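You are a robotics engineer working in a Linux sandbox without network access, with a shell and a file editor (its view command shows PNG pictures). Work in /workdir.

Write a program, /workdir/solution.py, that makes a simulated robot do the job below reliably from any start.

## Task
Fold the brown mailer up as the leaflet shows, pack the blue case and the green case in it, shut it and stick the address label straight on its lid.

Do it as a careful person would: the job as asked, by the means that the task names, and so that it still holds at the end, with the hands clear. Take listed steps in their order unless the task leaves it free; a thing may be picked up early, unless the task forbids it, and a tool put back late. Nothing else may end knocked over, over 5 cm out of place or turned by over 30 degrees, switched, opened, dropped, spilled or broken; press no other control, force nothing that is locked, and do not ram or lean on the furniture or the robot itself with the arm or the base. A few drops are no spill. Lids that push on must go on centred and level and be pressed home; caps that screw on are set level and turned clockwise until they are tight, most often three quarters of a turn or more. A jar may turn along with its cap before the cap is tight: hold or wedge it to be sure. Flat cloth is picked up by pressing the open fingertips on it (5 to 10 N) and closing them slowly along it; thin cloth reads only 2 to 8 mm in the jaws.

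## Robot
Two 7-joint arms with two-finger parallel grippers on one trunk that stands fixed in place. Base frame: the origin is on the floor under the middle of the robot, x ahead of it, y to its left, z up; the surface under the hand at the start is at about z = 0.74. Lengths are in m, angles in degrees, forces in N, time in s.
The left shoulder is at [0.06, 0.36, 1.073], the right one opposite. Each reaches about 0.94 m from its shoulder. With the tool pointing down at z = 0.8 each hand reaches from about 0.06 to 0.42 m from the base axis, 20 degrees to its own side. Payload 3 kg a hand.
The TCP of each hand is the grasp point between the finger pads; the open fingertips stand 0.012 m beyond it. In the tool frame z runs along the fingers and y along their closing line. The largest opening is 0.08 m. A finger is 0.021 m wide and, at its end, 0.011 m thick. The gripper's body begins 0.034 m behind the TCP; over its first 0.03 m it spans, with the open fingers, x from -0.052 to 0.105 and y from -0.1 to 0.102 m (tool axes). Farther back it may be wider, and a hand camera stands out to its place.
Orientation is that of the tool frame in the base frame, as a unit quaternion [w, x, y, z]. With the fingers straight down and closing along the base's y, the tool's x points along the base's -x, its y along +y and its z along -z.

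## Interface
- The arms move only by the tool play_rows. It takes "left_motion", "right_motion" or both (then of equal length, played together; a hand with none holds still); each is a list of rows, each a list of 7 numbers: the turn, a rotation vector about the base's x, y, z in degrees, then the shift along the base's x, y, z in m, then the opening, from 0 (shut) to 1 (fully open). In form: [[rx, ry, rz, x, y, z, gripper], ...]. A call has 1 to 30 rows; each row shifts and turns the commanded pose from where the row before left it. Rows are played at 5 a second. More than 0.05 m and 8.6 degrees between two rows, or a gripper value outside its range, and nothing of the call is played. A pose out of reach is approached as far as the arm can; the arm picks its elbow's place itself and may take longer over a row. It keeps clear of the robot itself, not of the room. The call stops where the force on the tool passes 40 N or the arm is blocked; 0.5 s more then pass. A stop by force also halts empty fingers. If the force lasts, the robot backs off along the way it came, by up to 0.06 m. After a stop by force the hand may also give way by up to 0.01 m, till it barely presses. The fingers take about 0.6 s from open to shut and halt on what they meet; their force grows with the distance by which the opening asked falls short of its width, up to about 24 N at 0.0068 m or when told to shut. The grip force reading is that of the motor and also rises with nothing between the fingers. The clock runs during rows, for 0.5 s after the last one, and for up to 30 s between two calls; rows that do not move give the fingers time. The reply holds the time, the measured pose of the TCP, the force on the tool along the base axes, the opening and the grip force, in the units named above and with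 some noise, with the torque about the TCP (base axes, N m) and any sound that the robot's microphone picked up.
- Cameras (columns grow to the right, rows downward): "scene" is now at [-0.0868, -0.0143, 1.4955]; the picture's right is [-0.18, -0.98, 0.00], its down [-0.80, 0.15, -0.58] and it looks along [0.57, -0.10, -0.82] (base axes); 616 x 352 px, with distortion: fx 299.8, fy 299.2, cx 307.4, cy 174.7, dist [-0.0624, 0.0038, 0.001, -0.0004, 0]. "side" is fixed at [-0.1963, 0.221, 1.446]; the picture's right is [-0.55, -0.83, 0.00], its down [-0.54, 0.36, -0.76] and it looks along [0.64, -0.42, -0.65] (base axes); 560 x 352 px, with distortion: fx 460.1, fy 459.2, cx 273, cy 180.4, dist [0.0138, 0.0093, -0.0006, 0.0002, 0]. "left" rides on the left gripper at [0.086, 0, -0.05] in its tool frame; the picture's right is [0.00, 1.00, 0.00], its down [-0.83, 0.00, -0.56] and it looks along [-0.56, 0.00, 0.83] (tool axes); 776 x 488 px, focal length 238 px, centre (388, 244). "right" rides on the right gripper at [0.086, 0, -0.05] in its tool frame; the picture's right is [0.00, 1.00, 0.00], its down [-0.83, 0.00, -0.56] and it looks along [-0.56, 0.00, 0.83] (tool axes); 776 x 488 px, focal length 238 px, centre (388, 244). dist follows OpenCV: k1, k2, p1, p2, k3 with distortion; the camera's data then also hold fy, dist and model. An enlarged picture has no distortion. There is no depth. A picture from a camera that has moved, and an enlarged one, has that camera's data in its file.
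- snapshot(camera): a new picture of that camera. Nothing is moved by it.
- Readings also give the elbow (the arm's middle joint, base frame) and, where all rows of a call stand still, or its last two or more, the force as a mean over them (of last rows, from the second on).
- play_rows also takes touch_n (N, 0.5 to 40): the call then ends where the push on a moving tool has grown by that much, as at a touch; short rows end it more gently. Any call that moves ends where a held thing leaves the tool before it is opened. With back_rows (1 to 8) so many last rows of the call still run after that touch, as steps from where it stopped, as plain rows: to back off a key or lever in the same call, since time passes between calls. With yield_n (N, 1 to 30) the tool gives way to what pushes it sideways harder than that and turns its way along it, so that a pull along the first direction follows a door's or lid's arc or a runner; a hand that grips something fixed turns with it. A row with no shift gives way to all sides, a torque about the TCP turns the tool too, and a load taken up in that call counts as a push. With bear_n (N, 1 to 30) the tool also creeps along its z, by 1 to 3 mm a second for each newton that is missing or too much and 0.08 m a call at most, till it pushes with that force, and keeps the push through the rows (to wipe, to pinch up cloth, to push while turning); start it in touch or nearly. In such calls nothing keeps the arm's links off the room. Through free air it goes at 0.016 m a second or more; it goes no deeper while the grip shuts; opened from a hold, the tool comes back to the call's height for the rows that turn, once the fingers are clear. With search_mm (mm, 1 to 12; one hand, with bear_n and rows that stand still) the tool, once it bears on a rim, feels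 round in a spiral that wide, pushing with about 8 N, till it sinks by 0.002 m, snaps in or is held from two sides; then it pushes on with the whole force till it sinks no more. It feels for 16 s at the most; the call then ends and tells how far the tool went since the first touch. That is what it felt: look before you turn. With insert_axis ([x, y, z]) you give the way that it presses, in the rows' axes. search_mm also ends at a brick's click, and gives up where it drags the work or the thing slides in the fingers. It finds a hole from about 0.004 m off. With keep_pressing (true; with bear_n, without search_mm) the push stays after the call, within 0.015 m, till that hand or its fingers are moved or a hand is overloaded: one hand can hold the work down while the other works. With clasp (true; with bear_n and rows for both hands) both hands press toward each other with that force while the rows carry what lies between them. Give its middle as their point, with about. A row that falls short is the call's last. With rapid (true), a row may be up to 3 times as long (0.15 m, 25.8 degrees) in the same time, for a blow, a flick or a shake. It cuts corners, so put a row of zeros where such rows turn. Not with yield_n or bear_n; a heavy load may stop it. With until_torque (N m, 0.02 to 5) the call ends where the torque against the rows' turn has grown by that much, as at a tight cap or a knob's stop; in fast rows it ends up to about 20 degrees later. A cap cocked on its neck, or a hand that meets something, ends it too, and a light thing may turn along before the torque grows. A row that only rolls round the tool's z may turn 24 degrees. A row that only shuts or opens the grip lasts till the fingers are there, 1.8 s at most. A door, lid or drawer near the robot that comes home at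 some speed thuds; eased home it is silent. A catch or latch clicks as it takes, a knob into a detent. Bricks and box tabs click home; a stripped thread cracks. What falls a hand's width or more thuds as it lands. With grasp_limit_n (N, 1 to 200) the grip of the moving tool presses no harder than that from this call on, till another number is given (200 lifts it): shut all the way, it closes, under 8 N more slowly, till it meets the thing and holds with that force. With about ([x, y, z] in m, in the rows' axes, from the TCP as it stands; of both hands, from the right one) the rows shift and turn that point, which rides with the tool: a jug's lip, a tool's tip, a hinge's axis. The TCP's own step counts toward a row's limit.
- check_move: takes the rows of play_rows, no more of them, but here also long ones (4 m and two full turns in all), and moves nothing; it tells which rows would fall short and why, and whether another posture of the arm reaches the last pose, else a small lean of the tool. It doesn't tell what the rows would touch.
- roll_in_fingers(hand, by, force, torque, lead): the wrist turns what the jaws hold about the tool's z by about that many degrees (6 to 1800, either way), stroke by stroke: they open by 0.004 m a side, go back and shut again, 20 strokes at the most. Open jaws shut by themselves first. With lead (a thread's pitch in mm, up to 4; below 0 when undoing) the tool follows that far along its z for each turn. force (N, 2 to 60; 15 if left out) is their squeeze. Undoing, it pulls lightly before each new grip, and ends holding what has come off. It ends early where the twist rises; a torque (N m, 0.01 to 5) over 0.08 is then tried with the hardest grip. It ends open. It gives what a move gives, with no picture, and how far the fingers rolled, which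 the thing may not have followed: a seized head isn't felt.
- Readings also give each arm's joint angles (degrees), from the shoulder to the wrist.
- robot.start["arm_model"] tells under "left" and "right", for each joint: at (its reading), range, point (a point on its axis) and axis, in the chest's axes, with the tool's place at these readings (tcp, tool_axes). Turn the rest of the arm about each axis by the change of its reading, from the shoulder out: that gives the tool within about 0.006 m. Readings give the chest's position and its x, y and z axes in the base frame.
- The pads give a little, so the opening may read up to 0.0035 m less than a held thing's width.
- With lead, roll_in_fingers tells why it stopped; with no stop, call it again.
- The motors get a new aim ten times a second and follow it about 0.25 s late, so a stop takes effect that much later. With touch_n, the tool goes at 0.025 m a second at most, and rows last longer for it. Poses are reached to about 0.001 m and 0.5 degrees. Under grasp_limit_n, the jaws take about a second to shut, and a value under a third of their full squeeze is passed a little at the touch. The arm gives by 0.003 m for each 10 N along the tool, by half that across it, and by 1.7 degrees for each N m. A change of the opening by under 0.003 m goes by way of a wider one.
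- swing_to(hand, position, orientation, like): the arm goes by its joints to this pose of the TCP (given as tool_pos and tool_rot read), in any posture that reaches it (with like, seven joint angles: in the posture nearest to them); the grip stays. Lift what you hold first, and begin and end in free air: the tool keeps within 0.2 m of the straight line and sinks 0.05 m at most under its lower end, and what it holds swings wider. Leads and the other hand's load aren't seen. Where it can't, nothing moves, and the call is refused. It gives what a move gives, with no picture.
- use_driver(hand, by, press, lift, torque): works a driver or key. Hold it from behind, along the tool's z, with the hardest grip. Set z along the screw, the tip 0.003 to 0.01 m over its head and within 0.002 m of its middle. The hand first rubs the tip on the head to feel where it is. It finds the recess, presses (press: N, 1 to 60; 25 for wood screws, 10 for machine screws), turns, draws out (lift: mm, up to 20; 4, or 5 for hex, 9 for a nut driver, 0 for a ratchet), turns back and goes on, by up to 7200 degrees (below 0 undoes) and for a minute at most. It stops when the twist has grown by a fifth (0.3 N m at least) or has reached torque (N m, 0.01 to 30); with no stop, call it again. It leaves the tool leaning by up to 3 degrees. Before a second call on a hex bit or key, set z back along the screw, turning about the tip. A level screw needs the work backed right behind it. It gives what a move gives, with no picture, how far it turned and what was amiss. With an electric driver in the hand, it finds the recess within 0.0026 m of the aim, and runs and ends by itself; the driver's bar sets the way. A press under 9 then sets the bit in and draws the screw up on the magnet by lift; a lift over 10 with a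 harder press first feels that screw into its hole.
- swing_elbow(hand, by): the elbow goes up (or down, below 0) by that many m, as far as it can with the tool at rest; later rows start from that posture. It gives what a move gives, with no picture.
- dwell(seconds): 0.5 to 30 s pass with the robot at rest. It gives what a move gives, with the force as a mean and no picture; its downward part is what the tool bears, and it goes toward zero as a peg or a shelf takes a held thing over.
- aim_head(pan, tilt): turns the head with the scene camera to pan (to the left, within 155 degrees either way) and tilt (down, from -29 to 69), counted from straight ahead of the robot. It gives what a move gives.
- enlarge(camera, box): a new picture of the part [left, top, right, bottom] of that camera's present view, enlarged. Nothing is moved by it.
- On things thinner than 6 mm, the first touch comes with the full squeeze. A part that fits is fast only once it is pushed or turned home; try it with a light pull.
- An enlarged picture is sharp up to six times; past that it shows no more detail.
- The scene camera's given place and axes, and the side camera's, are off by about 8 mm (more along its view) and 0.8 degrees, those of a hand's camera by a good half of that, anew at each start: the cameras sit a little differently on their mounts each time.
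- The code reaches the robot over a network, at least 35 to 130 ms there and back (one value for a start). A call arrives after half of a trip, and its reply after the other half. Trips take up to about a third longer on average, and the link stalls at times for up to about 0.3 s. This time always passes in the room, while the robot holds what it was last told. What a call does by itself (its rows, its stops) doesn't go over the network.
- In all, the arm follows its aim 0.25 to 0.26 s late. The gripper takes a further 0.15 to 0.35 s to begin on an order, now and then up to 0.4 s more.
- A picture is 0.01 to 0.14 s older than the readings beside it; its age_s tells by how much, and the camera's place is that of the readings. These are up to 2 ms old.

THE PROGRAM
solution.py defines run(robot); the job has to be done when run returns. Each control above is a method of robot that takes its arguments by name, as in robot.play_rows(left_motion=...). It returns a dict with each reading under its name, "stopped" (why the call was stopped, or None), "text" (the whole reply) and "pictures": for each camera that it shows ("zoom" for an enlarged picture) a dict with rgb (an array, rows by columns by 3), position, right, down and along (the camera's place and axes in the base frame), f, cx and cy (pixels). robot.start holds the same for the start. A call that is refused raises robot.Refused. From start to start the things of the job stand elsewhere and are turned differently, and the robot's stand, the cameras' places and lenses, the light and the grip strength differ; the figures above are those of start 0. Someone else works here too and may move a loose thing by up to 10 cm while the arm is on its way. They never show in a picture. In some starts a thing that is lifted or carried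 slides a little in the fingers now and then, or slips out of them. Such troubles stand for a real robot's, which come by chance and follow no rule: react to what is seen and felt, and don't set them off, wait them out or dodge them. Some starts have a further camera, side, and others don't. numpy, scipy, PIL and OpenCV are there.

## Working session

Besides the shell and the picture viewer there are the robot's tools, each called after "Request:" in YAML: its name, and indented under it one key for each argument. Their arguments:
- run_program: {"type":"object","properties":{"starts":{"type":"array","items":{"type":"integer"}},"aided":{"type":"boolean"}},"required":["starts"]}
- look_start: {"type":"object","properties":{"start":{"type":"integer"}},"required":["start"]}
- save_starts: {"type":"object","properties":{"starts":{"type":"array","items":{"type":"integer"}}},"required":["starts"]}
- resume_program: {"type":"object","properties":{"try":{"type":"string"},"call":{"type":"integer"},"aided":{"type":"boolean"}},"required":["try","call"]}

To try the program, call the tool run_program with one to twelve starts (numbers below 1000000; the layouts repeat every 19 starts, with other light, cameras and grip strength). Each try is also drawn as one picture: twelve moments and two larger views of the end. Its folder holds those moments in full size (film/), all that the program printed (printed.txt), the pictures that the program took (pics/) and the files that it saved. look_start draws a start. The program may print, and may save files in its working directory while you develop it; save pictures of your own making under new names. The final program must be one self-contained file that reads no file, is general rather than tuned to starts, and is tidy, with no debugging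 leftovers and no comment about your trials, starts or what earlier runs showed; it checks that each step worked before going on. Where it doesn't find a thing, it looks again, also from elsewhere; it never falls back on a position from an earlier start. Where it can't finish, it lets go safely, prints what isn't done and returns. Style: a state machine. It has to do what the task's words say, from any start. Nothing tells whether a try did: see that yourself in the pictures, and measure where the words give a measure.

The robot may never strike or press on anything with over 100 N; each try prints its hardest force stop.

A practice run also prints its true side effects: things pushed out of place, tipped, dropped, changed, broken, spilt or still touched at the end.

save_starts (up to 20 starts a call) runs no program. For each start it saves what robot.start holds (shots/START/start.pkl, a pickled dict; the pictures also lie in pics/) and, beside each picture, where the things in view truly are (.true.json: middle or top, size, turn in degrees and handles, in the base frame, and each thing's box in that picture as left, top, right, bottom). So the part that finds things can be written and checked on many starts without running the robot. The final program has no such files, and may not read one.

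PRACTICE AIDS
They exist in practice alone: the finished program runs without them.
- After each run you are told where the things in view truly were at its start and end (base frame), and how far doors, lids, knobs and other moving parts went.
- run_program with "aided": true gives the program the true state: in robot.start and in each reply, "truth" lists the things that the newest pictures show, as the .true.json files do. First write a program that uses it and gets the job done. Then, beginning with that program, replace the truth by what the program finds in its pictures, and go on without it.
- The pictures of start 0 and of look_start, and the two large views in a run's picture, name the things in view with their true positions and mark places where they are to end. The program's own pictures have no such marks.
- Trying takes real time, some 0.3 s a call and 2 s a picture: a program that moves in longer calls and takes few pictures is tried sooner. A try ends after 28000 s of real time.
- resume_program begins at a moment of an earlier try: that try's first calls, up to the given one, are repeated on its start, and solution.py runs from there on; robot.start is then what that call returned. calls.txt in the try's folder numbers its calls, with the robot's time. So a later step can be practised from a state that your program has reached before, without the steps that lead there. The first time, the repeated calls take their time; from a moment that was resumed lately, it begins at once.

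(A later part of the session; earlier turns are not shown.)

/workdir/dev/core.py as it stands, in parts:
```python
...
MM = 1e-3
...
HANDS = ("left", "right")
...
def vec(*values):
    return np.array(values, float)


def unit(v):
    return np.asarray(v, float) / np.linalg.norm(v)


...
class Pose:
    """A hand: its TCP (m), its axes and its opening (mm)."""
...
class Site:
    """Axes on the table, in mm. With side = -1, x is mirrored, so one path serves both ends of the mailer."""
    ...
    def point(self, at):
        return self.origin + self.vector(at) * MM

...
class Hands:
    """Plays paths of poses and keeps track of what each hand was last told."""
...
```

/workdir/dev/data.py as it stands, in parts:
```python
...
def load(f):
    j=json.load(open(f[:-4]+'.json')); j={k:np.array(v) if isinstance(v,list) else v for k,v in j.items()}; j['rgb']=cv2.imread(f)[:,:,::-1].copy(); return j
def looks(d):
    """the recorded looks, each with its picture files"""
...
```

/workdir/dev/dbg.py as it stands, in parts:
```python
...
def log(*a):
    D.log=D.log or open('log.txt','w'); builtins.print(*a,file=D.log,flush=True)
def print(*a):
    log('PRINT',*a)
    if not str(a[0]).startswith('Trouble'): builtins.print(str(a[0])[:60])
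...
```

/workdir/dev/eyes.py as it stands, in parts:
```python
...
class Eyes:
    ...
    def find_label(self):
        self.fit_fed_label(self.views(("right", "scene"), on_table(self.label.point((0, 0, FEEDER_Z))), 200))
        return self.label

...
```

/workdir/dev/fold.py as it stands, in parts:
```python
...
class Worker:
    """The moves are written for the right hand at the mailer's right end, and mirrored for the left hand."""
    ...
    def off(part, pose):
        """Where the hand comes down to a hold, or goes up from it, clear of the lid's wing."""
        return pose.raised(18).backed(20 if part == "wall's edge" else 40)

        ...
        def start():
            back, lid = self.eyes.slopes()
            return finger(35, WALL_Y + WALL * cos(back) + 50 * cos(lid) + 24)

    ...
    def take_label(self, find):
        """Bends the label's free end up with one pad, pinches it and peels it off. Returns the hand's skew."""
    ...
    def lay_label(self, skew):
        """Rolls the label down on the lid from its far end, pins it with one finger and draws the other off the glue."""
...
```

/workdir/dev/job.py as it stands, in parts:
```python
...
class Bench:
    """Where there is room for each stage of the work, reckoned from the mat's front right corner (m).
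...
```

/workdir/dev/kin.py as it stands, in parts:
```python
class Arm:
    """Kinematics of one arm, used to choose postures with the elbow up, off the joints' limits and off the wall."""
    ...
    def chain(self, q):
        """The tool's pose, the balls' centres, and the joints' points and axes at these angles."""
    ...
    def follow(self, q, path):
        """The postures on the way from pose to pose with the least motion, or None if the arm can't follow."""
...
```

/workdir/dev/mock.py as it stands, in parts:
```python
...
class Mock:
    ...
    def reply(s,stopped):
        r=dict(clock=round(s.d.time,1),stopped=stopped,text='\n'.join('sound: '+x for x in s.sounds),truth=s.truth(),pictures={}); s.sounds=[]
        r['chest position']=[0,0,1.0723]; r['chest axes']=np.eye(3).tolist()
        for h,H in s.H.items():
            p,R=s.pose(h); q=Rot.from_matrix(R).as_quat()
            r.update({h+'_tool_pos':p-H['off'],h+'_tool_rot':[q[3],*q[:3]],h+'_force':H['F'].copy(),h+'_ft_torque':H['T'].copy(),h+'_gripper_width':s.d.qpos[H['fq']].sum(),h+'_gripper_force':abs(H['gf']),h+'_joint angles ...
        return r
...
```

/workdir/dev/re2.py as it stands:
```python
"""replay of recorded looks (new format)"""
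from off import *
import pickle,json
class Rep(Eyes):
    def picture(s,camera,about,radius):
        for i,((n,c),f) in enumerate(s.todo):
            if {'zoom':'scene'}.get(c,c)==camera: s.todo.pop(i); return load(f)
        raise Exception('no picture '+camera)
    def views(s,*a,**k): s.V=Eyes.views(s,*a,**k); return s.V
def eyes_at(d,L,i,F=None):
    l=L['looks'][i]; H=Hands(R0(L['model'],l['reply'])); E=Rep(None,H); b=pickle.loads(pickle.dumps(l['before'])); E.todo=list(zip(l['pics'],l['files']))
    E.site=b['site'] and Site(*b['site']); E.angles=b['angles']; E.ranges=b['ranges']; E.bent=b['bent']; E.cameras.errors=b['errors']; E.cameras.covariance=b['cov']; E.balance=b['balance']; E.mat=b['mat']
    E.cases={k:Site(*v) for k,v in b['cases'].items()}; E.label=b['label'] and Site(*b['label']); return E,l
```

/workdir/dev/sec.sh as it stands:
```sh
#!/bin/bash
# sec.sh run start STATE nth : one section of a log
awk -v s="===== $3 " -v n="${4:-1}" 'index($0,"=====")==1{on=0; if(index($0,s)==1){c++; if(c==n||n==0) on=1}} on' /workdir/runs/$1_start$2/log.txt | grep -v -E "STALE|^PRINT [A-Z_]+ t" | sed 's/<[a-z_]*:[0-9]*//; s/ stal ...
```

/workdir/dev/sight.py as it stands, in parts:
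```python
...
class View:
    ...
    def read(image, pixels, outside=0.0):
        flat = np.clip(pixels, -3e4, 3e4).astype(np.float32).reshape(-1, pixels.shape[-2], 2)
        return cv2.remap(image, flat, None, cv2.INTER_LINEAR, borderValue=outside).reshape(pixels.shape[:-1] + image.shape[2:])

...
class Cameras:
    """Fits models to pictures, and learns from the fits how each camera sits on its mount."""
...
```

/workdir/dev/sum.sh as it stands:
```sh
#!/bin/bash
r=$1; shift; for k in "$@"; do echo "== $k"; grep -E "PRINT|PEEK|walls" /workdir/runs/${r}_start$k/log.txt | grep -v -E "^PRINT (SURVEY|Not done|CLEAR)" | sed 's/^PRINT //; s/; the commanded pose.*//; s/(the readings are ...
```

```bash
cd /workdir/dev && grep -n -i "swing" ../runs/070_start104/calls.txt | tail -45 | head -8 | cut -c1-300; cat stub.py | head -100
```

```text
269:269 380.7 s swing_to
284:284 402.4 s swing_to
286:286 407.7 s swing_to
302:302 433.7 s swing_to
317:317 450.8 s swing_to
332:332 467.1 s swing_to
346:346 487.1 s swing_to
374:374 520.4 s swing_to
"""kinematic dry run of the whole job: python stub.py layouts"""
import pickle,sys,io,contextlib,multiprocessing as mp,traceback
from lay import things
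from obst import boxes,clearance,ROD
for f in('core.py','kin.py','shape.py','fold.py','job.py','consts.py'): exec(compile(open('/workdir/dev/'+f).read(),f,'exec'))
def caller():
    fr=sys._getframe(2); out=[]
    while fr: out.append(fr.f_code.co_name); fr=fr.f_back
    return out
class R:
    class Refused(Exception): pass
    def __init__(s,k):
        s.start=st=dict(pickle.load(open(f'/workdir/shots/{k}/start.pkl','rb'))); st['arm_model']=MODEL; s.s=dict(st,text='',stopped=None); s.A={h:Arm(h,MODEL[h],st) for h in HANDS}; s.notes={}; s.t=0
        s.q={h:np.radians(st[h+'_joint angles']) for h in HANDS}; s.P={h:s.A[h].chain(s.q[h])[0] for h in HANDS}; s.w={h:.08 for h in HANDS}; s.wall=LAYOUTS[k][1]-.015; s.A['right'].wall=s.wall; s.B=boxes(k,LAYOUTS[k][1],LAYOUTS[k][0]); s.out()
    def out(s):
        for h in HANDS:
            q=Rotation.from_matrix(s.P[h].R).as_quat(); s.s.update({h+'_tool_pos':s.P[h].p,h+'_tool_rot':[q[3],*q[:3]],h+'_gripper_width':s.w[h],h+'_joint angles':np.degrees(s.q[h]),h+'_force':[0,0,24*(getattr(s,'keep',0)==h)]})
        return dict(s.s)
    def note(s,what,v,h):
        c=caller(); n=[x for x in c if x in vars(Worker) and x not in('move','bear','land','carry','travel','approach','fly_over') or x=='drag']; k=(G.state[:8],h[0],n[0] if n else '',what)
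        if V and k not in s.notes and what!='q4':
            fr=sys._getframe(1); ls=[]
            while fr: ls+=['%s:%d'%(fr.f_code.co_name,fr.f_lineno)]*(fr.f_code.co_filename=='fold.py' and fr.f_code.co_name!='move'); fr=fr.f_back
            G.v.append('     ! %s %s %s q%s p%s'%(k,round(v),ls[:3],np.degrees(s.q[h]).round().astype(int),(s.P[h].p*1000).round().astype(int)))
        s.notes[k]=min(s.notes.get(k,999),v)
    def check(s,h):
        o=HANDS[h=='left']; g=s.A[h].gap(s.q[h],s.A[o],s.q[o]); w=s.A[h].wall_gap(s.q[h]); q4=np.degrees(s.q[h][3])
        if g<15: s.note('gap',g,h)
        for n,(v,i) in clearance(s.B,s.A[h].balls(s.q[h]),s.A[h].radii).items():
            if v<(30 if n=='pin' else 18) and not(n=='label feeder' and G.state=='LABEL' and i//7>6): s.note(n.split()[-1]+'/'+ROD[i//7],v,h)
        if w<3: s.note('wall',w,h)
        if q4>166: s.note('q4',-q4,h)
    def play_rows(s,**k):
        c=caller(); s.s['text']='click' if 'latch_side' in c else ''
        for h in HANDS:
            rows=k.get(h+'_motion',[]); assert len(rows)<=30
            if rows: s.t+=(.2*len(rows)+.6)/(1+('left_motion' in k and 'right_motion' in k))
            if rows and getattr(s,'keep',0)==h: s.keep=0
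            if rows and k.get('keep_pressing'): s.keep=h
            for r in rows:
                assert np.linalg.norm(r[:3])<=8.6 and np.linalg.norm(r[3:6])<=0.05 and 0<=r[6]<=1,r
                s.P[h]=Pose(s.P[h].p+r[3:6],Rotation.from_rotvec(r[:3],degrees=True).as_matrix()@s.P[h].R,0); s.w[h]=max(r[6]*.08,.051 if {'take_case','carry'}&set(c) else .002)
                q=s.A[h].follow(s.q[h],[s.P[h]])
                if q is None: s.note('REACH',0,h)
                else: s.q[h]=q[-1]
                s.check(h)
        return s.out()
    def swing_to(s,hand,position,orientation,like):
        s.t+=3; a=s.q[hand]
        if G.state.startswith(V): G.v.append('   %s %s swing %s'%(G.state,hand,np.degrees(np.radians(like)).round().astype(int)))
        for q in np.linspace(a,np.radians(like),10): s.q[hand]=q; s.check(hand)
        if abs(a-s.q[hand])[:6].max()>np.radians(130): s.note('bigswing',-np.degrees(abs(a-s.q[hand]).max()),hand)
        s.P[hand]=Pose(vec(*position),Rotation.from_quat([*orientation[1:],orientation[0]]).as_matrix(),0); return s.out()
class G: state=''
V=tuple(sys.argv[2].split(',')) if len(sys.argv)>2 else ()
class Eyes:
    def __init__(s,r,h):
        T=things(G.k); g=lambda n:[Site(vec(*t['c'][:2],TABLE),t['yaw']) for t in T if t['name']==n]
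        s.site=g('brown mailer')[0]; s.cases=dict(zip(CASES,g('case'))); s.label=g('address label')[0]; G.E=s; s.n=0; s.mat=vec(*LAYOUTS[G.k][:2])*1000
        s.angles={p:0. for p in ['front wall','back wall','lid','tuck flap']+[h+' '+p for h in HANDS for p in('front ear','back ear','outer wall','wall top','inner wall','lid wing')]}
    def check_mailer(s): s.n+=1
    def foresee(s,g,m=()): s.angles.update(g)
    def foresee_move(s,about,shift,by):
        o=about+shift*.93+turn(UP,by*.93)@(s.site.origin-about); s.site=Site(vec(*o[:2],TABLE),s.site.yaw+by*.93)
    def settle(s): pass
    def slopes(s): return s.angles['back wall'],s.angles['back wall']+s.angles['lid']
    def survey(s): pass
    def find_case(s,c): G.c=c; return s.cases[c]
    def share_in_box(s,c): return 1
    def find_label(s): return s.label
    def find_stuck_label(s): return s.label_place(),0
    def label_place(s): return Site(s.site.point((19,0,0)),s.site.yaw)
_draw=Worker.draw
def draw(s,goal): _draw(s,goal); G.E.site=Site(goal.origin+vec(*DXY,0),goal.yaw+DYAW)
Worker.draw=draw
import os; DYAW=float(os.environ.get('DYAW',0)); DXY=eval(os.environ.get('DXY','0,0'))
_park=Worker.park_case
def park(s,place,o): _park(s,place,o); G.E.cases[G.c]=place
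Worker.park_case=park
_sw=Hands.swing
def sw(s,hand,*path):
    try: return _sw(s,hand,*path)
    except Trouble:
        a=s.arms[hand]; o=HANDS[hand=='left']; P=a.postures(list(path)); G.v.append('   NOWAY %s %s now %s'%(hand,[p.p.round(3) for p in path],np.degrees(s.joints(hand)).round())+''.join('\n      %.1f %s gap %.0f wall %.0f'%(c,np.degrees(q).round(),a.gap(q,s.arms[o],s.joints(o)),a.wall_gap(q)) for c,q in P[:3])); raise KeyboardInterrupt
Hands.swing=sw
def one(k):
    G.k=k; G.v=[]; r=R(k); o=io.StringIO()
    with contextlib.redirect_stdout(o):
        try:
            job=Job(r)
            def told(st,f):
                def g(): G.state=st.name; return f()
                return g
            job.steps={k:told(k,f) for k,f in job.steps.items()}; job.run()
        except KeyboardInterrupt: print('NOWAY',G.state,G.v[-1])
        except Exception: traceback.print_exc(file=o)
    if V: return '\n'.join([str(k)]+G.v)
    return '%d t%.0f looks %d %s  %s'%(k,r.t,G.E.n,o.getvalue().strip()[:600].replace('The mailer is folded, packed, shut and labelled.','ok'),'; '.join('%s %.0f'%(' '.join(a),abs(v) if a[3] in('q4','bigswing') else v) for a,v in r.notes.items()))
with mp.Pool(2) as p:
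    for s in p.imap(one,eval(sys.argv[1])): print(s,flush=True)
```

```bash
cd /workdir/dev && cat off.py; cat > s1.py <<'EOF'
import pickle,sys,glob,re
for f in('core.py','kin.py','shape.py','fold.py','job.py','consts.py'): exec(compile(open('/workdir/dev/'+f).read(),f,'exec'))
np.set_printoptions(precision=0,suppress=True,linewidth=200)
class R:
    class Refused(Exception): pass
    def __init__(s,model,reply,n):
        s.start=dict(reply,arm_model=model); s.s=dict(reply,text='',stopped=None); s.A={h:Arm(h,model[h],reply) for h in HANDS}; s.n=n; s.o=[]
        s.q={h:np.radians(reply[h+'_joint angles']) for h in HANDS}; s.P={h:s.A[h].chain(s.q[h])[0] for h in HANDS}; s.armed=False; s.start.update(s.out())
    def out(s):
        for h in HANDS:
            q=Rotation.from_matrix(s.P[h].R).as_quat(); s.s.update({h+'_tool_pos':s.P[h].p,h+'_tool_rot':[q[3],*q[:3]],h+'_joint angles':np.degrees(s.q[h])})
        return dict(s.s)
    def play_rows(s,**k):
        for h in HANDS:
            for r in k.get(h+'_motion',[]):
                s.P[h]=Pose(s.P[h].p+r[3:6],Rotation.from_rotvec(r[:3],degrees=True).as_matrix()@s.P[h].R,0); q=s.A[h].follow(s.q[h],[s.P[h]])
                if q is not None: s.q[h]=q[-1]
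        return s.out()
    def swing_to(s,hand,position,orientation,like):
        if not s.armed: return s.out()
        a=s.q[hand]; P=np.array([s.A[hand].chain(q)[0].p for q in np.linspace(a,np.radians(like),30)]); d=unit(P[-1]-P[0]); t=np.clip((P-P[0])@d,0,np.linalg.norm(P[-1]-P[0])); dev=np.linalg.norm(P-P[0]-t[:,None]*d,axis=1).max(); sink=min(P[0,2],P[-1,2])-P[:,2].min()
        ok=s.n==0 if s.n is not None else dev<.2 and sink<.05
        s.o.append('  %s %s -> %s dev %.0f sink %.0f'%('ok ' if ok else 'REF',np.degrees(a),np.array(like),dev*1e3,sink*1e3))
        if not ok:
            if s.n: s.n-=1
            raise s.Refused
        s.q[hand]=np.radians(like); s.P[hand]=Pose(vec(*position),Rotation.from_quat([*orientation[1:],orientation[0]]).as_matrix(),0); return s.out()
class Done(Exception): pass
def one(d,rule=False):
    L=pickle.load(open(d+'/looks.pkl','rb')); log=open(d+'/log.txt').read(); n=len(re.findall("lay_label.*REFUSED",log))
    ls=[l for l in L['looks'] if l['kind']=='find_label']; i=next(i for i,l in enumerate(ls) if l['reply']['right_tool_pos'][2]<.875); l=ls[i]; b=l['before']
    r=R(L['model'],l['reply'],None if rule else n); H=Hands(r); H.arms['right'].wall=Bench(*b['mat']*MM,Site(*b['label'])).wall
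    class E:
        site=Site(*b['site'])
        def label_place(s): return Site(s.site.point((19,0,0)),s.site.yaw)
        def check_mailer(s): raise Done
    W=Worker(H,E(),'right'); sw=H.swing; H.swing=lambda *a: None; W.rise=lambda w: None; skew=W.take_label(lambda: Site(*b['label'])); H.swing=sw; r.armed=True
    try: W.lay_label(skew)
    except Done: pass
    except Trouble as e: r.o.append('TROUBLE')
    return '%s skew %d refused %d\n'%(d[-12:],skew,n)+'\n'.join(r.o if len(r.o)<8 or rule else r.o[:4]+r.o[-3:])
if __name__=='__main__':
    from multiprocessing import Pool
    for s in Pool(2).imap(partial(one,rule=len(sys.argv)>2),sorted(glob.glob(sys.argv[1]))): print(s,flush=True)
EOF
python s1.py '../data/070/070_*' 2>&1 | cut -c1-160
```

```text
"""offline helpers"""
import os; os.environ['OMP_NUM_THREADS']=os.environ['OPENBLAS_NUM_THREADS']='1'
import glob,sys,time
from data import *
for f in 'core kin shape sight eyes'.split():
    if os.path.exists(f+'.py'): exec(compile(open(f+'.py').read(),f+'.py','exec'))
cv2.setNumThreads(1); np.set_printoptions(precision=1,suppress=True,linewidth=220)
M=mailer_model()
def short(n): return {'lid':'lid','tuck flap':'tuck'}.get(n,''.join(w[0] for w in n.split()))
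class R0:
    def __init__(s,model,reply): s.start=dict(reply,arm_model=model)
def hands_of(L): return Hands(R0(L['model'],L['looks'][0]['reply']))
def tstate(l): return vec(*l['site'][0][:2]*1000,l['site'][1],*[l['angles'][n] for n in M.names[1:]])
def cam(f): return {'zoom':'scene'}.get(f.split('_')[-1][:-4],f.split('_')[-1][:-4])
def draw(v,model,state,im=None,col=(0,255,0)):
    if im is None: im=np.clip(255*(v.rgb/max(60,np.percentile(v.rgb,99)))**.8,0,255).astype('u1')[...,::-1].copy(); m=v.robot_depth<1e4; im[m]=im[m]*.7+[70,0,0]
    c,_=cv2.findContours(v.silhouette(model.solids(state)),cv2.RETR_LIST,cv2.CHAIN_APPROX_NONE); cv2.drawContours(im,c,-1,col,1); return im
def sheet(ims,cols=3,w=660,h=415,out='/tmp/m.png'):
    T=[]
    for im in ims:
        k=min(w/im.shape[1],h/im.shape[0]); im=cv2.resize(im,None,fx=k,fy=k,interpolation=cv2.INTER_AREA if k<1 else cv2.INTER_LINEAR)[:h,:w]; t=np.zeros((h,w,3),'u1'); t[:im.shape[0],:im.shape[1]]=im; T.append(t)
    while len(T)%cols: T.append(T[0]*0)
    cv2.imwrite(out,np.vstack([np.hstack(T[i:i+cols]) for i in range(0,len(T),cols)]))
DIRS=sorted(glob.glob('../data/*'))
070_start100 skew 10 refused 4
  REF [ 25. -17. -28. 160. 125.  -5. -60.] -> [125.  46. -81. 146.  50.  20. 100.] dev 84 sink 75
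  REF [ 25. -17. -28. 160. 125.  -5. -60.] -> [123.  38. -84. 153.  52.  12.  90.] dev 76 sink 73
  REF [ 25. -17. -28. 160. 125.  -5. -60.] -> [125.  52. -79. 138.  47.  27. 108.] dev 95 sink 72
  REF [ 25. -17. -28. 160. 125.  -5. -60.] -> [119.  29. -88. 158.  52.   3.  80.] dev 67 sink 65
  ok  [ 25. -17. -28. 160. 125.  -5. -60.] -> [123.  57. -77. 128.  45.  34. 115.] dev 111 sink 63
070_start101 skew 0 refused 0
  ok  [ -13.   34.   16.  101.  -53.   28. -199.] -> [ 97.  29. -61. 136.  37.   8.  99.] dev 81 sink 72
070_start102 skew 20 refused 4
  REF [-43. -13.  40. 155. 161.  -1. -88.] -> [129.  65. -83. 143.  56.  35.  99.] dev 199 sink 194
  REF [-43. -13.  40. 155. 161.  -1. -88.] -> [127.  60. -83. 150.  60.  28.  89.] dev 194 sink 183
  REF [-43. -13.  40. 155. 161.  -1. -88.] -> [128.  68. -82. 134.  52.  42. 107.] dev 201 sink 198
  REF [-43. -13.  40. 155. 161.  -1. -88.] -> [122.  53. -84. 156.  66.  19.  77.] dev 181 sink 166
  ok  [-43. -13.  40. 155. 161.  -1. -88.] -> [126.  71. -81. 123.  48.  48. 115.] dev 202 sink 195
070_start103 skew 10 refused 1
  REF [  1.  14.  -2. 132.  66.   5.   0.] -> [122.  45. -79. 143.  48.  19.  99.] dev 106 sink 103
  ok  [  1.  14.  -2. 132.  66.   5.   0.] -> [120.  37. -81. 150.  49.  11.  90.] dev 91 sink 87
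070_start104 skew 10 refused 30
  REF [ -17.    1.   13.  147.  -69.   22. -181.] -> [125.  37. -83. 152.  48.  11.  93.] dev 133 sink 122
  REF [ -17.    1.   13.  147.  -69.   22. -181.] -> [122.  28. -87. 158.  48.   3.  83.] dev 109 sink 102
  REF [ -17.    1.   13.  147.  -69.   22. -181.] -> [126.  45. -80. 145.  47.  19. 101.] dev 144 sink 135
  REF [ -17.    1.   13.  147.  -69.   22. -181.] -> [120.  19. -95. 162.  46.  -5.  73.] dev 81 sink 74
  REF [ -17.    1.   13.  147.  -69.   22. -181.] -> [123.  44. -76. 137.  34.  23. 116.] dev 127 sink 123
  REF [ -17.    1.   13.  147.  -69.   22. -181.] -> [ 123.   12. -117.  167.   12.  -10.   87.] dev 75 sink 60
  ok  [ -17.    1.   13.  147.  -69.   22. -181.] -> [125.  29. -87. 155.  22.   7. 112.] dev 110 sink 102
070_start105 skew 0 refused 2
  REF [  -3.   12.    6.  133.  -62.   18. -182.] -> [113.  31. -70. 141.  43.   9. 100.] dev 77 sink 73
  REF [  -3.   12.    6.  133.  -62.   18. -182.] -> [111.  23. -73. 149.  42.   2.  92.] dev 59 sink 55
  ok  [  -3.   12.    6.  133.  -62.   18. -182.] -> [113.  39. -67. 132.  43.  16. 107.] dev 90 sink 87
070_start106 skew 10 refused 4
  REF [  8.   5.  -2. 143.  93.  -2. -15.] -> [124.  48. -78. 141.  50.  22. 100.] dev 106 sink 103
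  REF [  8.   5.  -2. 143.  93.  -2. -15.] -> [123.  41. -81. 149.  52.  14.  91.] dev 95 sink 92
  REF [  8.   5.  -2. 143.  93.  -2. -15.] -> [123.  53. -76. 132.  47.  29. 108.] dev 113 sink 108
  REF [  8.   5.  -2. 143.  93.  -2. -15.] -> [121.  32. -84. 155.  53.   6.  81.] dev 78 sink 73
  ok  [  8.   5.  -2. 143.  93.  -2. -15.] -> [121.  58. -74. 121.  45.  36. 115.] dev 118 sink 107
070_start107 skew 20 refused 0
  ok  [ 15.  16.  -7. 127. 115.  -7. -43.] -> [125.  69. -82. 135.  56.  39. 100.] dev 136 sink 133
070_start108 skew 0 refused 0
  ok  [  7.  16.  -8. 133.  50.   3.  41.] -> [108.  22. -70. 147.  37.   2.  94.] dev 35 sink 27
070_start109 skew 0 refused 0
  ok  [ -8.   2.   8. 147.  79.   5.   3.] -> [118.  30. -77. 147.  54.   8.  88.] dev 81 sink 77
070_start110 skew 10 refused 16
  REF [ -4.  11.   0. 139.  70.  -3.   8.] -> [123.  37. -83. 152.  51.  11.  88.] dev 90 sink 86
  REF [ -4.  11.   0. 139.  70.  -3.   8.] -> [120.  27. -86. 158.  51.   2.  78.] dev 65 sink 63
  REF [ -4.  11.   0. 139.  70.  -3.   8.] -> [124.  45. -80. 145.  50.  19.  97.] dev 107 sink 104
  REF [ -4.  11.   0. 139.  70.  -3.   8.] -> [117.  17. -94. 162.  48.  -6.  68.] dev 36 sink 33
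  REF [ -4.  11.   0. 139.  70.  -3.   8.] -> [122.  33. -80. 148.  23.  12. 116.] dev 76 sink 70
  REF [ -4.  11.   0. 139.  70.  -3.   8.] -> [ 121.   17. -105.  165.   14.   -7.   96.] dev 31 sink 29
  ok  [ -4.  11.   0. 139.  70.  -3.   8.] -> [122.  42. -75. 138.  31.  21. 116.] dev 95 sink 87
070_start111 skew 10 refused 4
  REF [ 11.  -5.  -1. 153. 106.   0. -33.] -> [123.  49. -77. 138.  50.  23. 100.] dev 111 sink 108
  REF [ 11.  -5.  -1. 153. 106.   0. -33.] -> [122.  42. -79. 146.  52.  16.  91.] dev 104 sink 101
  REF [ 11.  -5.  -1. 153. 106.   0. -33.] -> [121.  55. -75. 128.  47.  30. 108.] dev 115 sink 110
  REF [ 11.  -5.  -1. 153. 106.   0. -33.] -> [120.  34. -82. 152.  54.   8.  81.] dev 91 sink 86
  ok  [ 11.  -5.  -1. 153. 106.   0. -33.] -> [119.  60. -74. 117.  45.  37. 116.] dev 121 sink 106
```

```bash
cd /workdir/dev && ./sec.sh 070 103 CLEAR 0 170 | head -60; ./sec.sh 070 102 CLEAR 0 170 | head -24
```

```text
===== CLEAR call 7
   find_case 1 #9 m0.85 cpu5.5 ('green',) [670.4  68.1] 69.5
10 t34 rise:1038 L p[-420 -205 282.4] F[0 0 1] w72.0
11 t38 swing:237 L p[-213 91 252.1] F[0 0 0] w72.0 q[ 11  28  18  93  -9  61 -80]
   find_case 2 #13 m0.89 cpu2.0 ('green',) [669.6  65.4] 69.0
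14 t40 take_case:1367 L p[-211 93 251.6] F[0 0 0] w72.0
   find_case 3 #16 m0.89 cpu0.3 ('green',) [668.7  64.4] 69.2
17 t42 take_case:1368 L p[-207 91 122.9] F[ 0 -1  0] w72.0
   find_case 4 #19 m0.92 cpu0.3 ('green',) [670.3  65.8] 69.0
20 t44 take_case:1370 L p[-210 96 41.7] F[0 0 0] w72.0
21 t45 take_case:1371 L p[-209 94 26.0] F[ 0 -7 22] w71.2
22 t47 take_case:1372 L p[-210 99 26.5] F[ 0  6 19] w0.0
23 t48 carry:1376 L p[-210 91 41.8] F[0 0 0] w0.0
PRINT Trouble clearing the cases off the work place: the case is not between the fingers
24 t50 draw_off:1073 L p[-210 91 42.0] F[ 0  0 -1] w8.2
25 t51 draw_off:1073 L p[-212 91 93.0] F[ 0 -1  1] w8.2
26 t53 draw_off:1073 L p[-209 91 122.7] F[ 0 -1  0] w8.2
27 t54 draw_off:1073 R p[239 -46 283.9] F[ 0 -1 -1] w79.9
28 t56 draw_off:1073 R p[239 -46 333.2] F[-1  0 -1] w79.9
29 t57 draw_off:1073 R p[241 -47 361.6] F[0 0 0] w79.9
===== CLEAR call 29
   find_case 5 #31 m0.92 cpu0.3 ('green',) [701.9  56.8] 68.1
32 t60 rise:1038 L p[-212 94 253.0] F[0 0 0] w71.6
33 t62 swing:237 L p[-210 125 252.1] F[0 0 0] w71.6 q[ 12  34  17  83 -10  65 -81]
   find_case 6 #35 m0.89 cpu0.3 ('green',) [700.2  57.5] 68.1
36 t64 take_case:1367 L p[-209 123 252.3] F[0 0 1] w71.6
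   find_case 7 #38 m0.87 cpu0.3 ('green',) [700.8  57.9] 68.1
39 t65 take_case:1368 L p[-211 125 122.5] F[0 0 0] w71.6
   find_case 8 #41 m0.93 cpu0.3 ('green',) [701.4  58.4] 68.2
42 t67 take_case:1370 L p[-213 127 41.7] F[1 0 0] w71.6
43 t68 take_case:1371 L p[-212 125 14.0] F[ 0 -1  1] w71.6
44 t70 take_case:1372 L p[-212 125 14.1] F[0 0 1] w51.0
45 t71 carry:1376 L p[-211 124 43.2] F[0 1 1] w41.3
PRINT Trouble clearing the cases off the work place: the case is not between the fingers
46 t72 draw_off:1073 L p[-212 123 41.8] F[0 0 1] w49.4
47 t74 draw_off:1073 L p[-211 125 92.4] F[1 0 0] w49.4
48 t76 draw_off:1073 L p[-211 124 123.4] F[0 1 0] w49.4
49 t77 draw_off:1073 R p[241 -47 361.5] F[ 0 -1  1] w79.9
50 t78 draw_off:1073 R p[239 -46 411.8] F[0 0 0] w79.9
51 t80 draw_off:1073 R p[238 -43 442.5] F[ 0  0 -1] w79.9
===== CLEAR call 51
   find_case 9 #53 m0.87 cpu0.3 ('blue',) [734.2 201.5] 80.2
54 t83 rise:1038 L p[-213 124 251.3] F[0 0 0] w72.2
55 t85 swing:237 L p[-357 122 252.7] F[0 0 0] w72.2 q[  2  30  14  89  -8  62 -82]
   find_case 10 #57 m0.91 cpu0.3 ('blue',) [735.2 201.1] 79.9
58 t87 take_case:1367 L p[-357 124 252.2] F[ 0 -1  0] w72.2
   find_case 11 #60 m0.91 cpu0.3 ('blue',) [734.8 201.4] 79.8
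61 t89 take_case:1368 L p[-359 123 122.1] F[ 0  0 -1] w72.2
   find_case 12 #63 m0.90 cpu0.2 ('blue',) [735.7 200.5] 79.9
64 t90 take_case:1370 L p[-358 124 41.6] F[ 0  0 -1] w72.2
65 t92 take_case:1371 L p[-358 125 14.4] F[0 0 0] w72.2
66 t94 take_case:1372 L p[-358 125 14.3] F[0 0 0] w51.3
67 t95 carry:1376 L p[-358 125 43.6] F[1 0 0] w51.3
68 t96 carry:1376 L p[-327 32 28.1] F[0 0 0] w51.3
69 t98 park_case:1385 L p[-327 34 17.8] F[ 1 -1  0] w51.3
70 t99 park_case:1386 L p[-327 34 17.6] F[1 0 0] w72.4
71 t100 park_case:1387 L p[-333 32 123.6] F[0 0 0] w72.4
   find_case 13 #73 m0.92 cpu0.3 ('blue',) [641.5 193.2] 90.2
   find_case 14 #75 m0.92 cpu0.3 ('green',) [702.4  58.8] 68.8
76 t104 rise:1038 L p[-334 33 249.1] F[ 0 -1  0] w72.4
===== CLEAR call 7
   find_case 1 #9 m0.70 cpu5.1 ('green',) [567.2 119.4] 93.6
10 t36 rise:1038 L p[476 206 282.4] F[0 1 0] w71.9
11 t39 swing:237 L p[233 109 253.5] F[ 0 -1  0] w71.9 q[  5   8  21 122  -4  51 -58]
   find_case 2 #13 m0.82 cpu1.7 ('green',) [565.6 119.8] 93.7
14 t41 take_case:1367 L p[235 110 252.0] F[ 0 -1  0] w71.9
   find_case 3 #16 m0.82 cpu0.3 ('green',) [566.4 119.9] 93.7
17 t43 take_case:1368 L p[234 114 120.1] F[0 0 0] w71.9
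   find_case 4 #19 m0.89 cpu0.3 ('green',) [565.8 120.9] 93.7
20 t44 take_case:1370 L p[235 111 43.4] F[-1  1  0] w71.9
21 t46 take_case:1371 L p[235 112 15.2] F[0 1 0] w71.9
22 t48 take_case:1372 L p[235 111 15.2] F[0 0 0] w0.0
23 t49 carry:1376 L p[236 112 43.9] F[1 1 0] w0.0
PRINT Trouble clearing the cases off the work place: the case is not between the fingers
24 t50 draw_off:1073 L p[235 112 43.8] F[ 0  0 -1] w7.9
25 t52 draw_off:1073 L p[236 112 91.7] F[ 0  0 -1] w7.9
26 t53 draw_off:1073 L p[237 110 122.8] F[ 0 -1  0] w7.9
27 t54 draw_off:1073 R p[-194 325 282.4] F[0 0 0] w80.0
28 t56 draw_off:1073 R p[-193 325 332.1] F[-1  0  1] w80.0
29 t57 draw_off:1073 R p[-195 326 361.9] F[0 0 0] w80.0
===== CLEAR call 29
   find_case 5 #31 m0.86 cpu0.3 ('green',) [596.9 184. ] 93.8
32 t61 rise:1038 L p[238 113 250.5] F[0 0 0] w72.1
33 t62 swing:237 L p[293 69 252.6] F[0 1 2] w72.1 q[  2   8  16 121  -3  52 -66]
```

```bash
cd /workdir/dev && cat > v13.py <<'EOF'
from re2 import *
import off
def go(d):
    L=looks(d); out=[]
    for i,l in enumerate(L['looks']):
        if l['kind'] in('find_label',):
            E,l=eyes_at(d,L,i); rec=[]; s0=off.search; f0=Cameras.fit
            def s(*a,**k): r=s0(*a,**k); rec.append(r[1]); return r
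            def f(*a,**k): r=f0(*a,**k); rec.append(r.matched); return r
            off.search=s; Cameras.fit=f; old=E.label
            E.picture0=E.picture
            try: S=E.find_label(); t='%.0f'%(np.linalg.norm(S.origin-old.origin)*1000)
            except Lost: t='LOST'
            off.search=s0; Cameras.fit=f0
            out.append('c%.2f m%.2f d%s'%(rec[0],rec[-1],t))
    return d[-8:]+' '+' | '.join(out)
from multiprocessing import Pool
for r in Pool(2).imap(go,sorted(glob.glob(sys.argv[1]))): print(r,flush=True)
EOF
python v13.py '/workdir/data/0[67][09]/0*start*' 2>&1 | cut -c1-250
```

```text
_start21 c0.63 m0.91 d2 | c0.88 m0.94 d1 | c0.68 m0.77 d3
_start25 c0.43 m0.86 d2 | c0.51 m0.91 d1 | c0.52 m0.87 d1
_start27 c0.46 m0.91 d2 | c0.81 m0.94 d0 | c0.72 m0.92 d1
_start28 c0.62 m0.91 d5 | c0.57 m0.86 d1 | c0.55 m0.75 d1
_start29 c0.39 m0.84 d5 | c0.59 m0.85 d2 | c0.53 m0.88 d1
_start30 c0.61 m0.91 d1 | c0.82 m0.93 d2 | c0.78 m0.92 d0
_start31 c0.54 m0.91 d2 | c0.76 m0.93 d1 | c0.69 m0.89 d0
_start34 c0.58 m0.91 d1 | c0.93 m0.94 d0 | c0.70 m0.92 d1
_start36 c0.62 m0.91 d4 | c0.87 m0.94 d1 | c0.70 m0.92 d0
_start37 c0.55 m0.91 d1 | c0.74 m0.93 d2 | c0.72 m0.93 d0
_start42 c0.59 m0.91 d6 | c0.88 m0.94 d1 | c0.73 m0.93 d2
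_start52 c0.62 m0.91 d1 | c0.95 m0.94 d1 | c0.73 m0.93 d1
start100 c0.54 m0.91 d1 | c0.74 m0.93 d1 | c0.78 m0.93 d1
start101 c0.21 m0.30 d154 | c1.11 m0.93 d2 | c0.50 m0.91 d1 | c0.52 m0.87 d2
start102 c0.56 m0.91 d2 | c0.74 m0.92 d1 | c0.77 m0.93 d1
start103 c0.52 m0.91 d5 | c0.83 m0.94 d2 | c0.73 m0.92 d1
start104 c0.60 m0.91 d3 | c0.54 m0.89 d3 | c0.52 m0.76 d1 | c0.30 m0.00 dLOST | c0.31 m0.11 dLOST | c0.44 m0.26 dLOST | c0.44 m0.34 d131 | c0.31 m0.41 d182
start105 c0.61 m0.91 d3 | c0.58 m0.88 d2 | c0.54 m0.89 d1
start106 c0.57 m0.91 d3 | c0.74 m0.93 d1 | c0.71 m0.92 d2
start107 c0.52 m0.91 d5 | c0.75 m0.93 d2 | c0.70 m0.89 d1
start108 c0.57 m0.91 d4 | c0.94 m0.95 d0 | c0.72 m0.93 d1
start109 c0.61 m0.91 d4 | c0.92 m0.94 d0 | c0.72 m0.93 d1
start110 c0.61 m0.91 d4 | c0.89 m0.94 d2 | c0.71 m0.92 d1
start111 c0.56 m0.91 d6 | c0.75 m0.93 d1 | c0.76 m0.93 d1
```

```bash
cd /workdir/dev && grep -h "^   survey" ../runs/0{66,67,68,69,70}_start*/log.txt | sed 's/.* m\([0-9.\/]*\) .*/\1/' | tr '\n' ' '; echo; echo; grep -h "^   find_stuck" ../runs/0{69,70}_start*/log.txt | sed 's/.* m\([0-9.\/]*\) cpu[0-9.]* \(LOST\)\?.*/\1\2/' | tr '\n' ' '; echo; echo;  grep -h "^   look" ../runs/070_start*/log.txt | sed 's/.* m\([0-9.\/]*\) .*/\1/' | awk -F/ '{print $NF}' | sort -n | head -30 | tr '\n' ' '
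```

```text
0.84/0.56/0.90 0.90/0.46/0.86 0.96/0.76/0.19 0.75/0.54/0.91 0.88/0.57/0.89 0.86/0.66/0.87 0.91/0.50/0.92 0.75/0.48/0.76 0.84/0.62/0.91 0.91/0.67/0.87 0.78/0.48/0.89 0.88/0.63/0.93 0.88/0.52/0.94 0.85/0.53/0.91 0.79/0.69/0.92 0.88/0.57/0.89 0.83/0.71/0.91 0.86/0.33/0.93 0.88/0.58/0.89 0.77/0.66/0.90 0.82/0.53/0.93 0.80/0.48/0.95 0.89/0.50/0.88 0.78/0.53/0.92 0.69/0.46/0.89 0.89/0.57/0.89 0.88/0.39/0.91 0.87/0.52/0.90 0.85/0.56/0.93 0.79/0.51/0.95 0.88/0.64/0.92 0.89/0.48/0.88 0.89/0.59/0.91 0.84/0.71/0.89 0.87/0.66/0.93 0.87/0.39/0.91 0.91/0.68/0.87 0.82/0.76/0.88 0.77/0.47/0.93 0.73/0.51/0.92 0.89/0.48/0.88 0.96/0.74/0.17 0.73/0.47/0.90 0.85/0.50/0.90 0.79/0.63/0.85 0.89/0.66/0.92 0.77/0.51/0.91 0.78/0.58/0.81 0.88/0.60/0.88 0.79/0.73/0.93 0.85/0.52/0.91 0.78/0.45/0.91 0.85/0.61/0.92 0.70/0.53/0.91 0.88/0.45/0.89 0.76/0.44/0.90 0.87/0.51/0.82 0.75/0.62/0.91 0.82/0.43/0.91 0.84/0.70/0.89 0.84/0.66/0.91 0.87/0.36/0.92 

0.98/0.93 0.98/0.93 0.98/0.92 0.98/0.92 0.97/0.79 0.97/0.93 0.96/0.42 0.97/0.38 0.97/0.91 0.98/0.94 0.97/0.92 0.97/0.93 0.98/0.93 0.97/0.94 0.97/0.96 0.98/0.94 0.98/0.95 0.97/0.93 0.98/0.93 0.97/0.93 0.98/0.91 0.98/0.92 0.98/0.93 0.97/0.94 0.97/0.95 0.97/0.94 0.98/0.34LOST 0.98/0.93 0.98/0.92 0.97/0.89 0.98/0.93 0.97/0.89 0.98/0.92 0.97/0.32LOST 0.97/0.40LOST 0.97/0.39LOST 0.97/0.42LOST 0.98/0.90 0.98/0.93 0.98/0.94 0.98/0.93 0.98/0.90 0.98/0.94 0.97/0.91 0.97/0.93 0.97/0.93 0.97/0.93 0.98/0.95 0.97/0.95 0.98/0.93 0.98/0.93 

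0.08 0.71 0.71 0.72 0.72 0.72 0.73 0.73 0.73 0.73 0.74 0.74 0.74 0.75 0.75 0.75 0.75 0.76 0.76 0.76 0.76 0.77 0.79 0.79 0.81 0.88 0.90 0.90 0.90 0.90 
```

```bash
cd /workdir/dev && for k in $(seq 100 111); do echo -n "$k: "; ./sum.sh 070 $k | grep -E "^(FRONT_WALL|RIGHT_FRONT_EAR|RIGHT_BACK_EAR|NUDGE|RIGHT_WALL|LEFT_FRONT_EAR|LEFT_BACK_EAR|LEFT_WALL|SQUARE|SHUT|HOME|LABEL|SEAT)" | awk '{printf "%s", substr($1,1,1) substr($1,index($1,"_")+1,1) ":"; for(i=7;i<=NF;i++) if($i ~ /^(fw|bw|[rl][fb]e|lid|tuck)=/) printf "%s ", $i; printf "| "}'; echo; done; cat e50.py; cat consts.py | cut -c1-200 | head -5
```

```text
100: FW:fw=83 bw=81 lfe=-14 rfe=-14 | RF:rfe=91 | RB:rbe=90 | NN:bw=87 | RW:| LF:lfe=92 | LB:lbe=94 | LW:| SS:| SS:bw=92 lid=97 tuck=90 | HH:lid=89 | LL:bw=87 | SS:bw=92 | 
101: FW:fw=84 bw=77 lfe=-13 rfe=-14 | RF:rfe=92 | RB:rbe=93 | NN:bw=87 | RW:| LF:lfe=93 | LB:lbe=92 | LW:| SS:| SS:bw=92 lid=97 tuck=90 | HH:lid=89 | LL:| LL:bw=84 tuck=84 | SS:bw=92 | 
102: FW:fw=83 lfe=-12 rfe=-13 | RF:bw=77 rfe=91 | RB:rbe=95 | NN:bw=87 | RW:| LF:lfe=92 | LB:lbe=94 | LW:| SS:| SS:bw=92 lid=95 tuck=90 | HH:lid=89 | LL:bw=84 | SS:bw=92 | 
103: FW:fw=84 bw=78 lfe=-14 rfe=-15 | RF:rfe=92 | RB:bw=84 rbe=93 | NN:| RW:| LF:lfe=92 | LB:lbe=94 | LW:| SS:| SS:bw=91 lid=96 tuck=90 | HH:lid=89 | LL:bw=86 | SS:bw=92 | 
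104: FW:fw=83 bw=80 lfe=-13 rfe=-13 | RF:rfe=93 | RB:rbe=94 | NN:bw=87 | RW:| LF:lfe=92 | LB:lbe=93 | LW:| SS:| SS:bw=91 lid=96 tuck=90 | HH:lid=90 | LL:| LL:| LL:| LL:| LL:| LL:| 
105: FW:fw=84 bw=78 lfe=-15 rfe=-15 | RF:rfe=91 | RB:rbe=92 | NN:bw=86 | RW:| LF:lfe=93 | LB:lbe=90 | LW:| SS:| SS:bw=92 lid=95 tuck=90 | HH:lid=90 | LL:bw=83 | SS:bw=92 | 
106: FW:fw=84 lfe=-13 rfe=-14 | RF:bw=77 rfe=91 | RB:rbe=94 | NN:bw=87 | RW:| LF:fw=89 lfe=92 | LB:lbe=91 | LW:| SS:| SS:bw=91 lid=95 tuck=90 | HH:lid=90 | LL:bw=87 | SS:bw=92 tuck=85 | 
107: FW:fw=82 bw=81 lfe=-14 rfe=-13 | RF:rfe=92 | RB:bw=74 rbe=94 | NN:bw=87 | RW:| LF:lid=3 lfe=93 | LB:fw=86 lbe=93 | LW:| SS:| SS:bw=91 lid=95 tuck=90 | HH:lid=90 | LL:bw=85 | SS:bw=92 tuck=86 | 
108: FW:fw=83 bw=80 lfe=-14 rfe=-14 | RF:bw=76 rfe=91 | RB:rbe=94 | NN:bw=86 | RW:| LF:lfe=93 | LB:lbe=94 | LW:| SS:| SS:bw=92 lid=97 tuck=90 | HH:lid=90 | LL:bw=85 | SS:bw=92 | 
109: FW:fw=84 bw=78 lfe=-14 rfe=-16 | RF:rfe=90 | RB:bw=85 rbe=92 | NN:| RW:| LF:lfe=92 | LB:lbe=94 | LW:| SS:| SS:bw=91 lid=96 tuck=90 | HH:lid=90 | LL:bw=86 | SS:bw=92 tuck=86 | 
110: FW:fw=82 bw=81 lfe=-12 rfe=-13 | RF:bw=76 rfe=92 | RB:bw=84 rbe=91 | NN:| RW:| LF:lfe=93 | LB:lbe=94 | LW:| SS:| SS:fw=86 bw=92 lid=96 tuck=90 | HH:lid=90 | LL:bw=84 | SS:bw=91 lid=85 | 
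111: FW:fw=84 bw=80 lfe=-14 rfe=-16 | RF:bw=76 rfe=91 | RB:bw=85 rbe=92 | NN:| RW:| LF:lfe=92 | LB:lbe=92 | LW:| SS:| SS:bw=91 lid=97 tuck=90 | HH:lid=90 | LL:bw=84 | SS:bw=92 tuck=86 | 
D.PEEK={'tip_lid':'bw lid tuck','tuck_in':'fw bw lid tuck','press_lid':'fw bw lid tuck'}
LAYOUTS=[(0.268,-0.562,0.456,-0.49),(0.42,-0.518,0.675,-0.398),(0.368,-0.514,0.571,-0.422),(0.324,-0.514,0.498,-0.437),(0.224,-0.514,0.513,-0.339),(0.32,-0.566,0.416,-0.479),(0.524,-0.514,0.797,-0.39)
MODEL={'left': {'at': [20.43, -3.72, 5.09, 125.94, 0.39, 57.77, 25.32], 'range': [[-164.0, 164.0], [-99.0, 99.0], [-164.0, 164.0], [6.0, 174.0], [-164.0, 164.0], [-33.0, 179.0], [-209.0, 119.0]], 'poi
```

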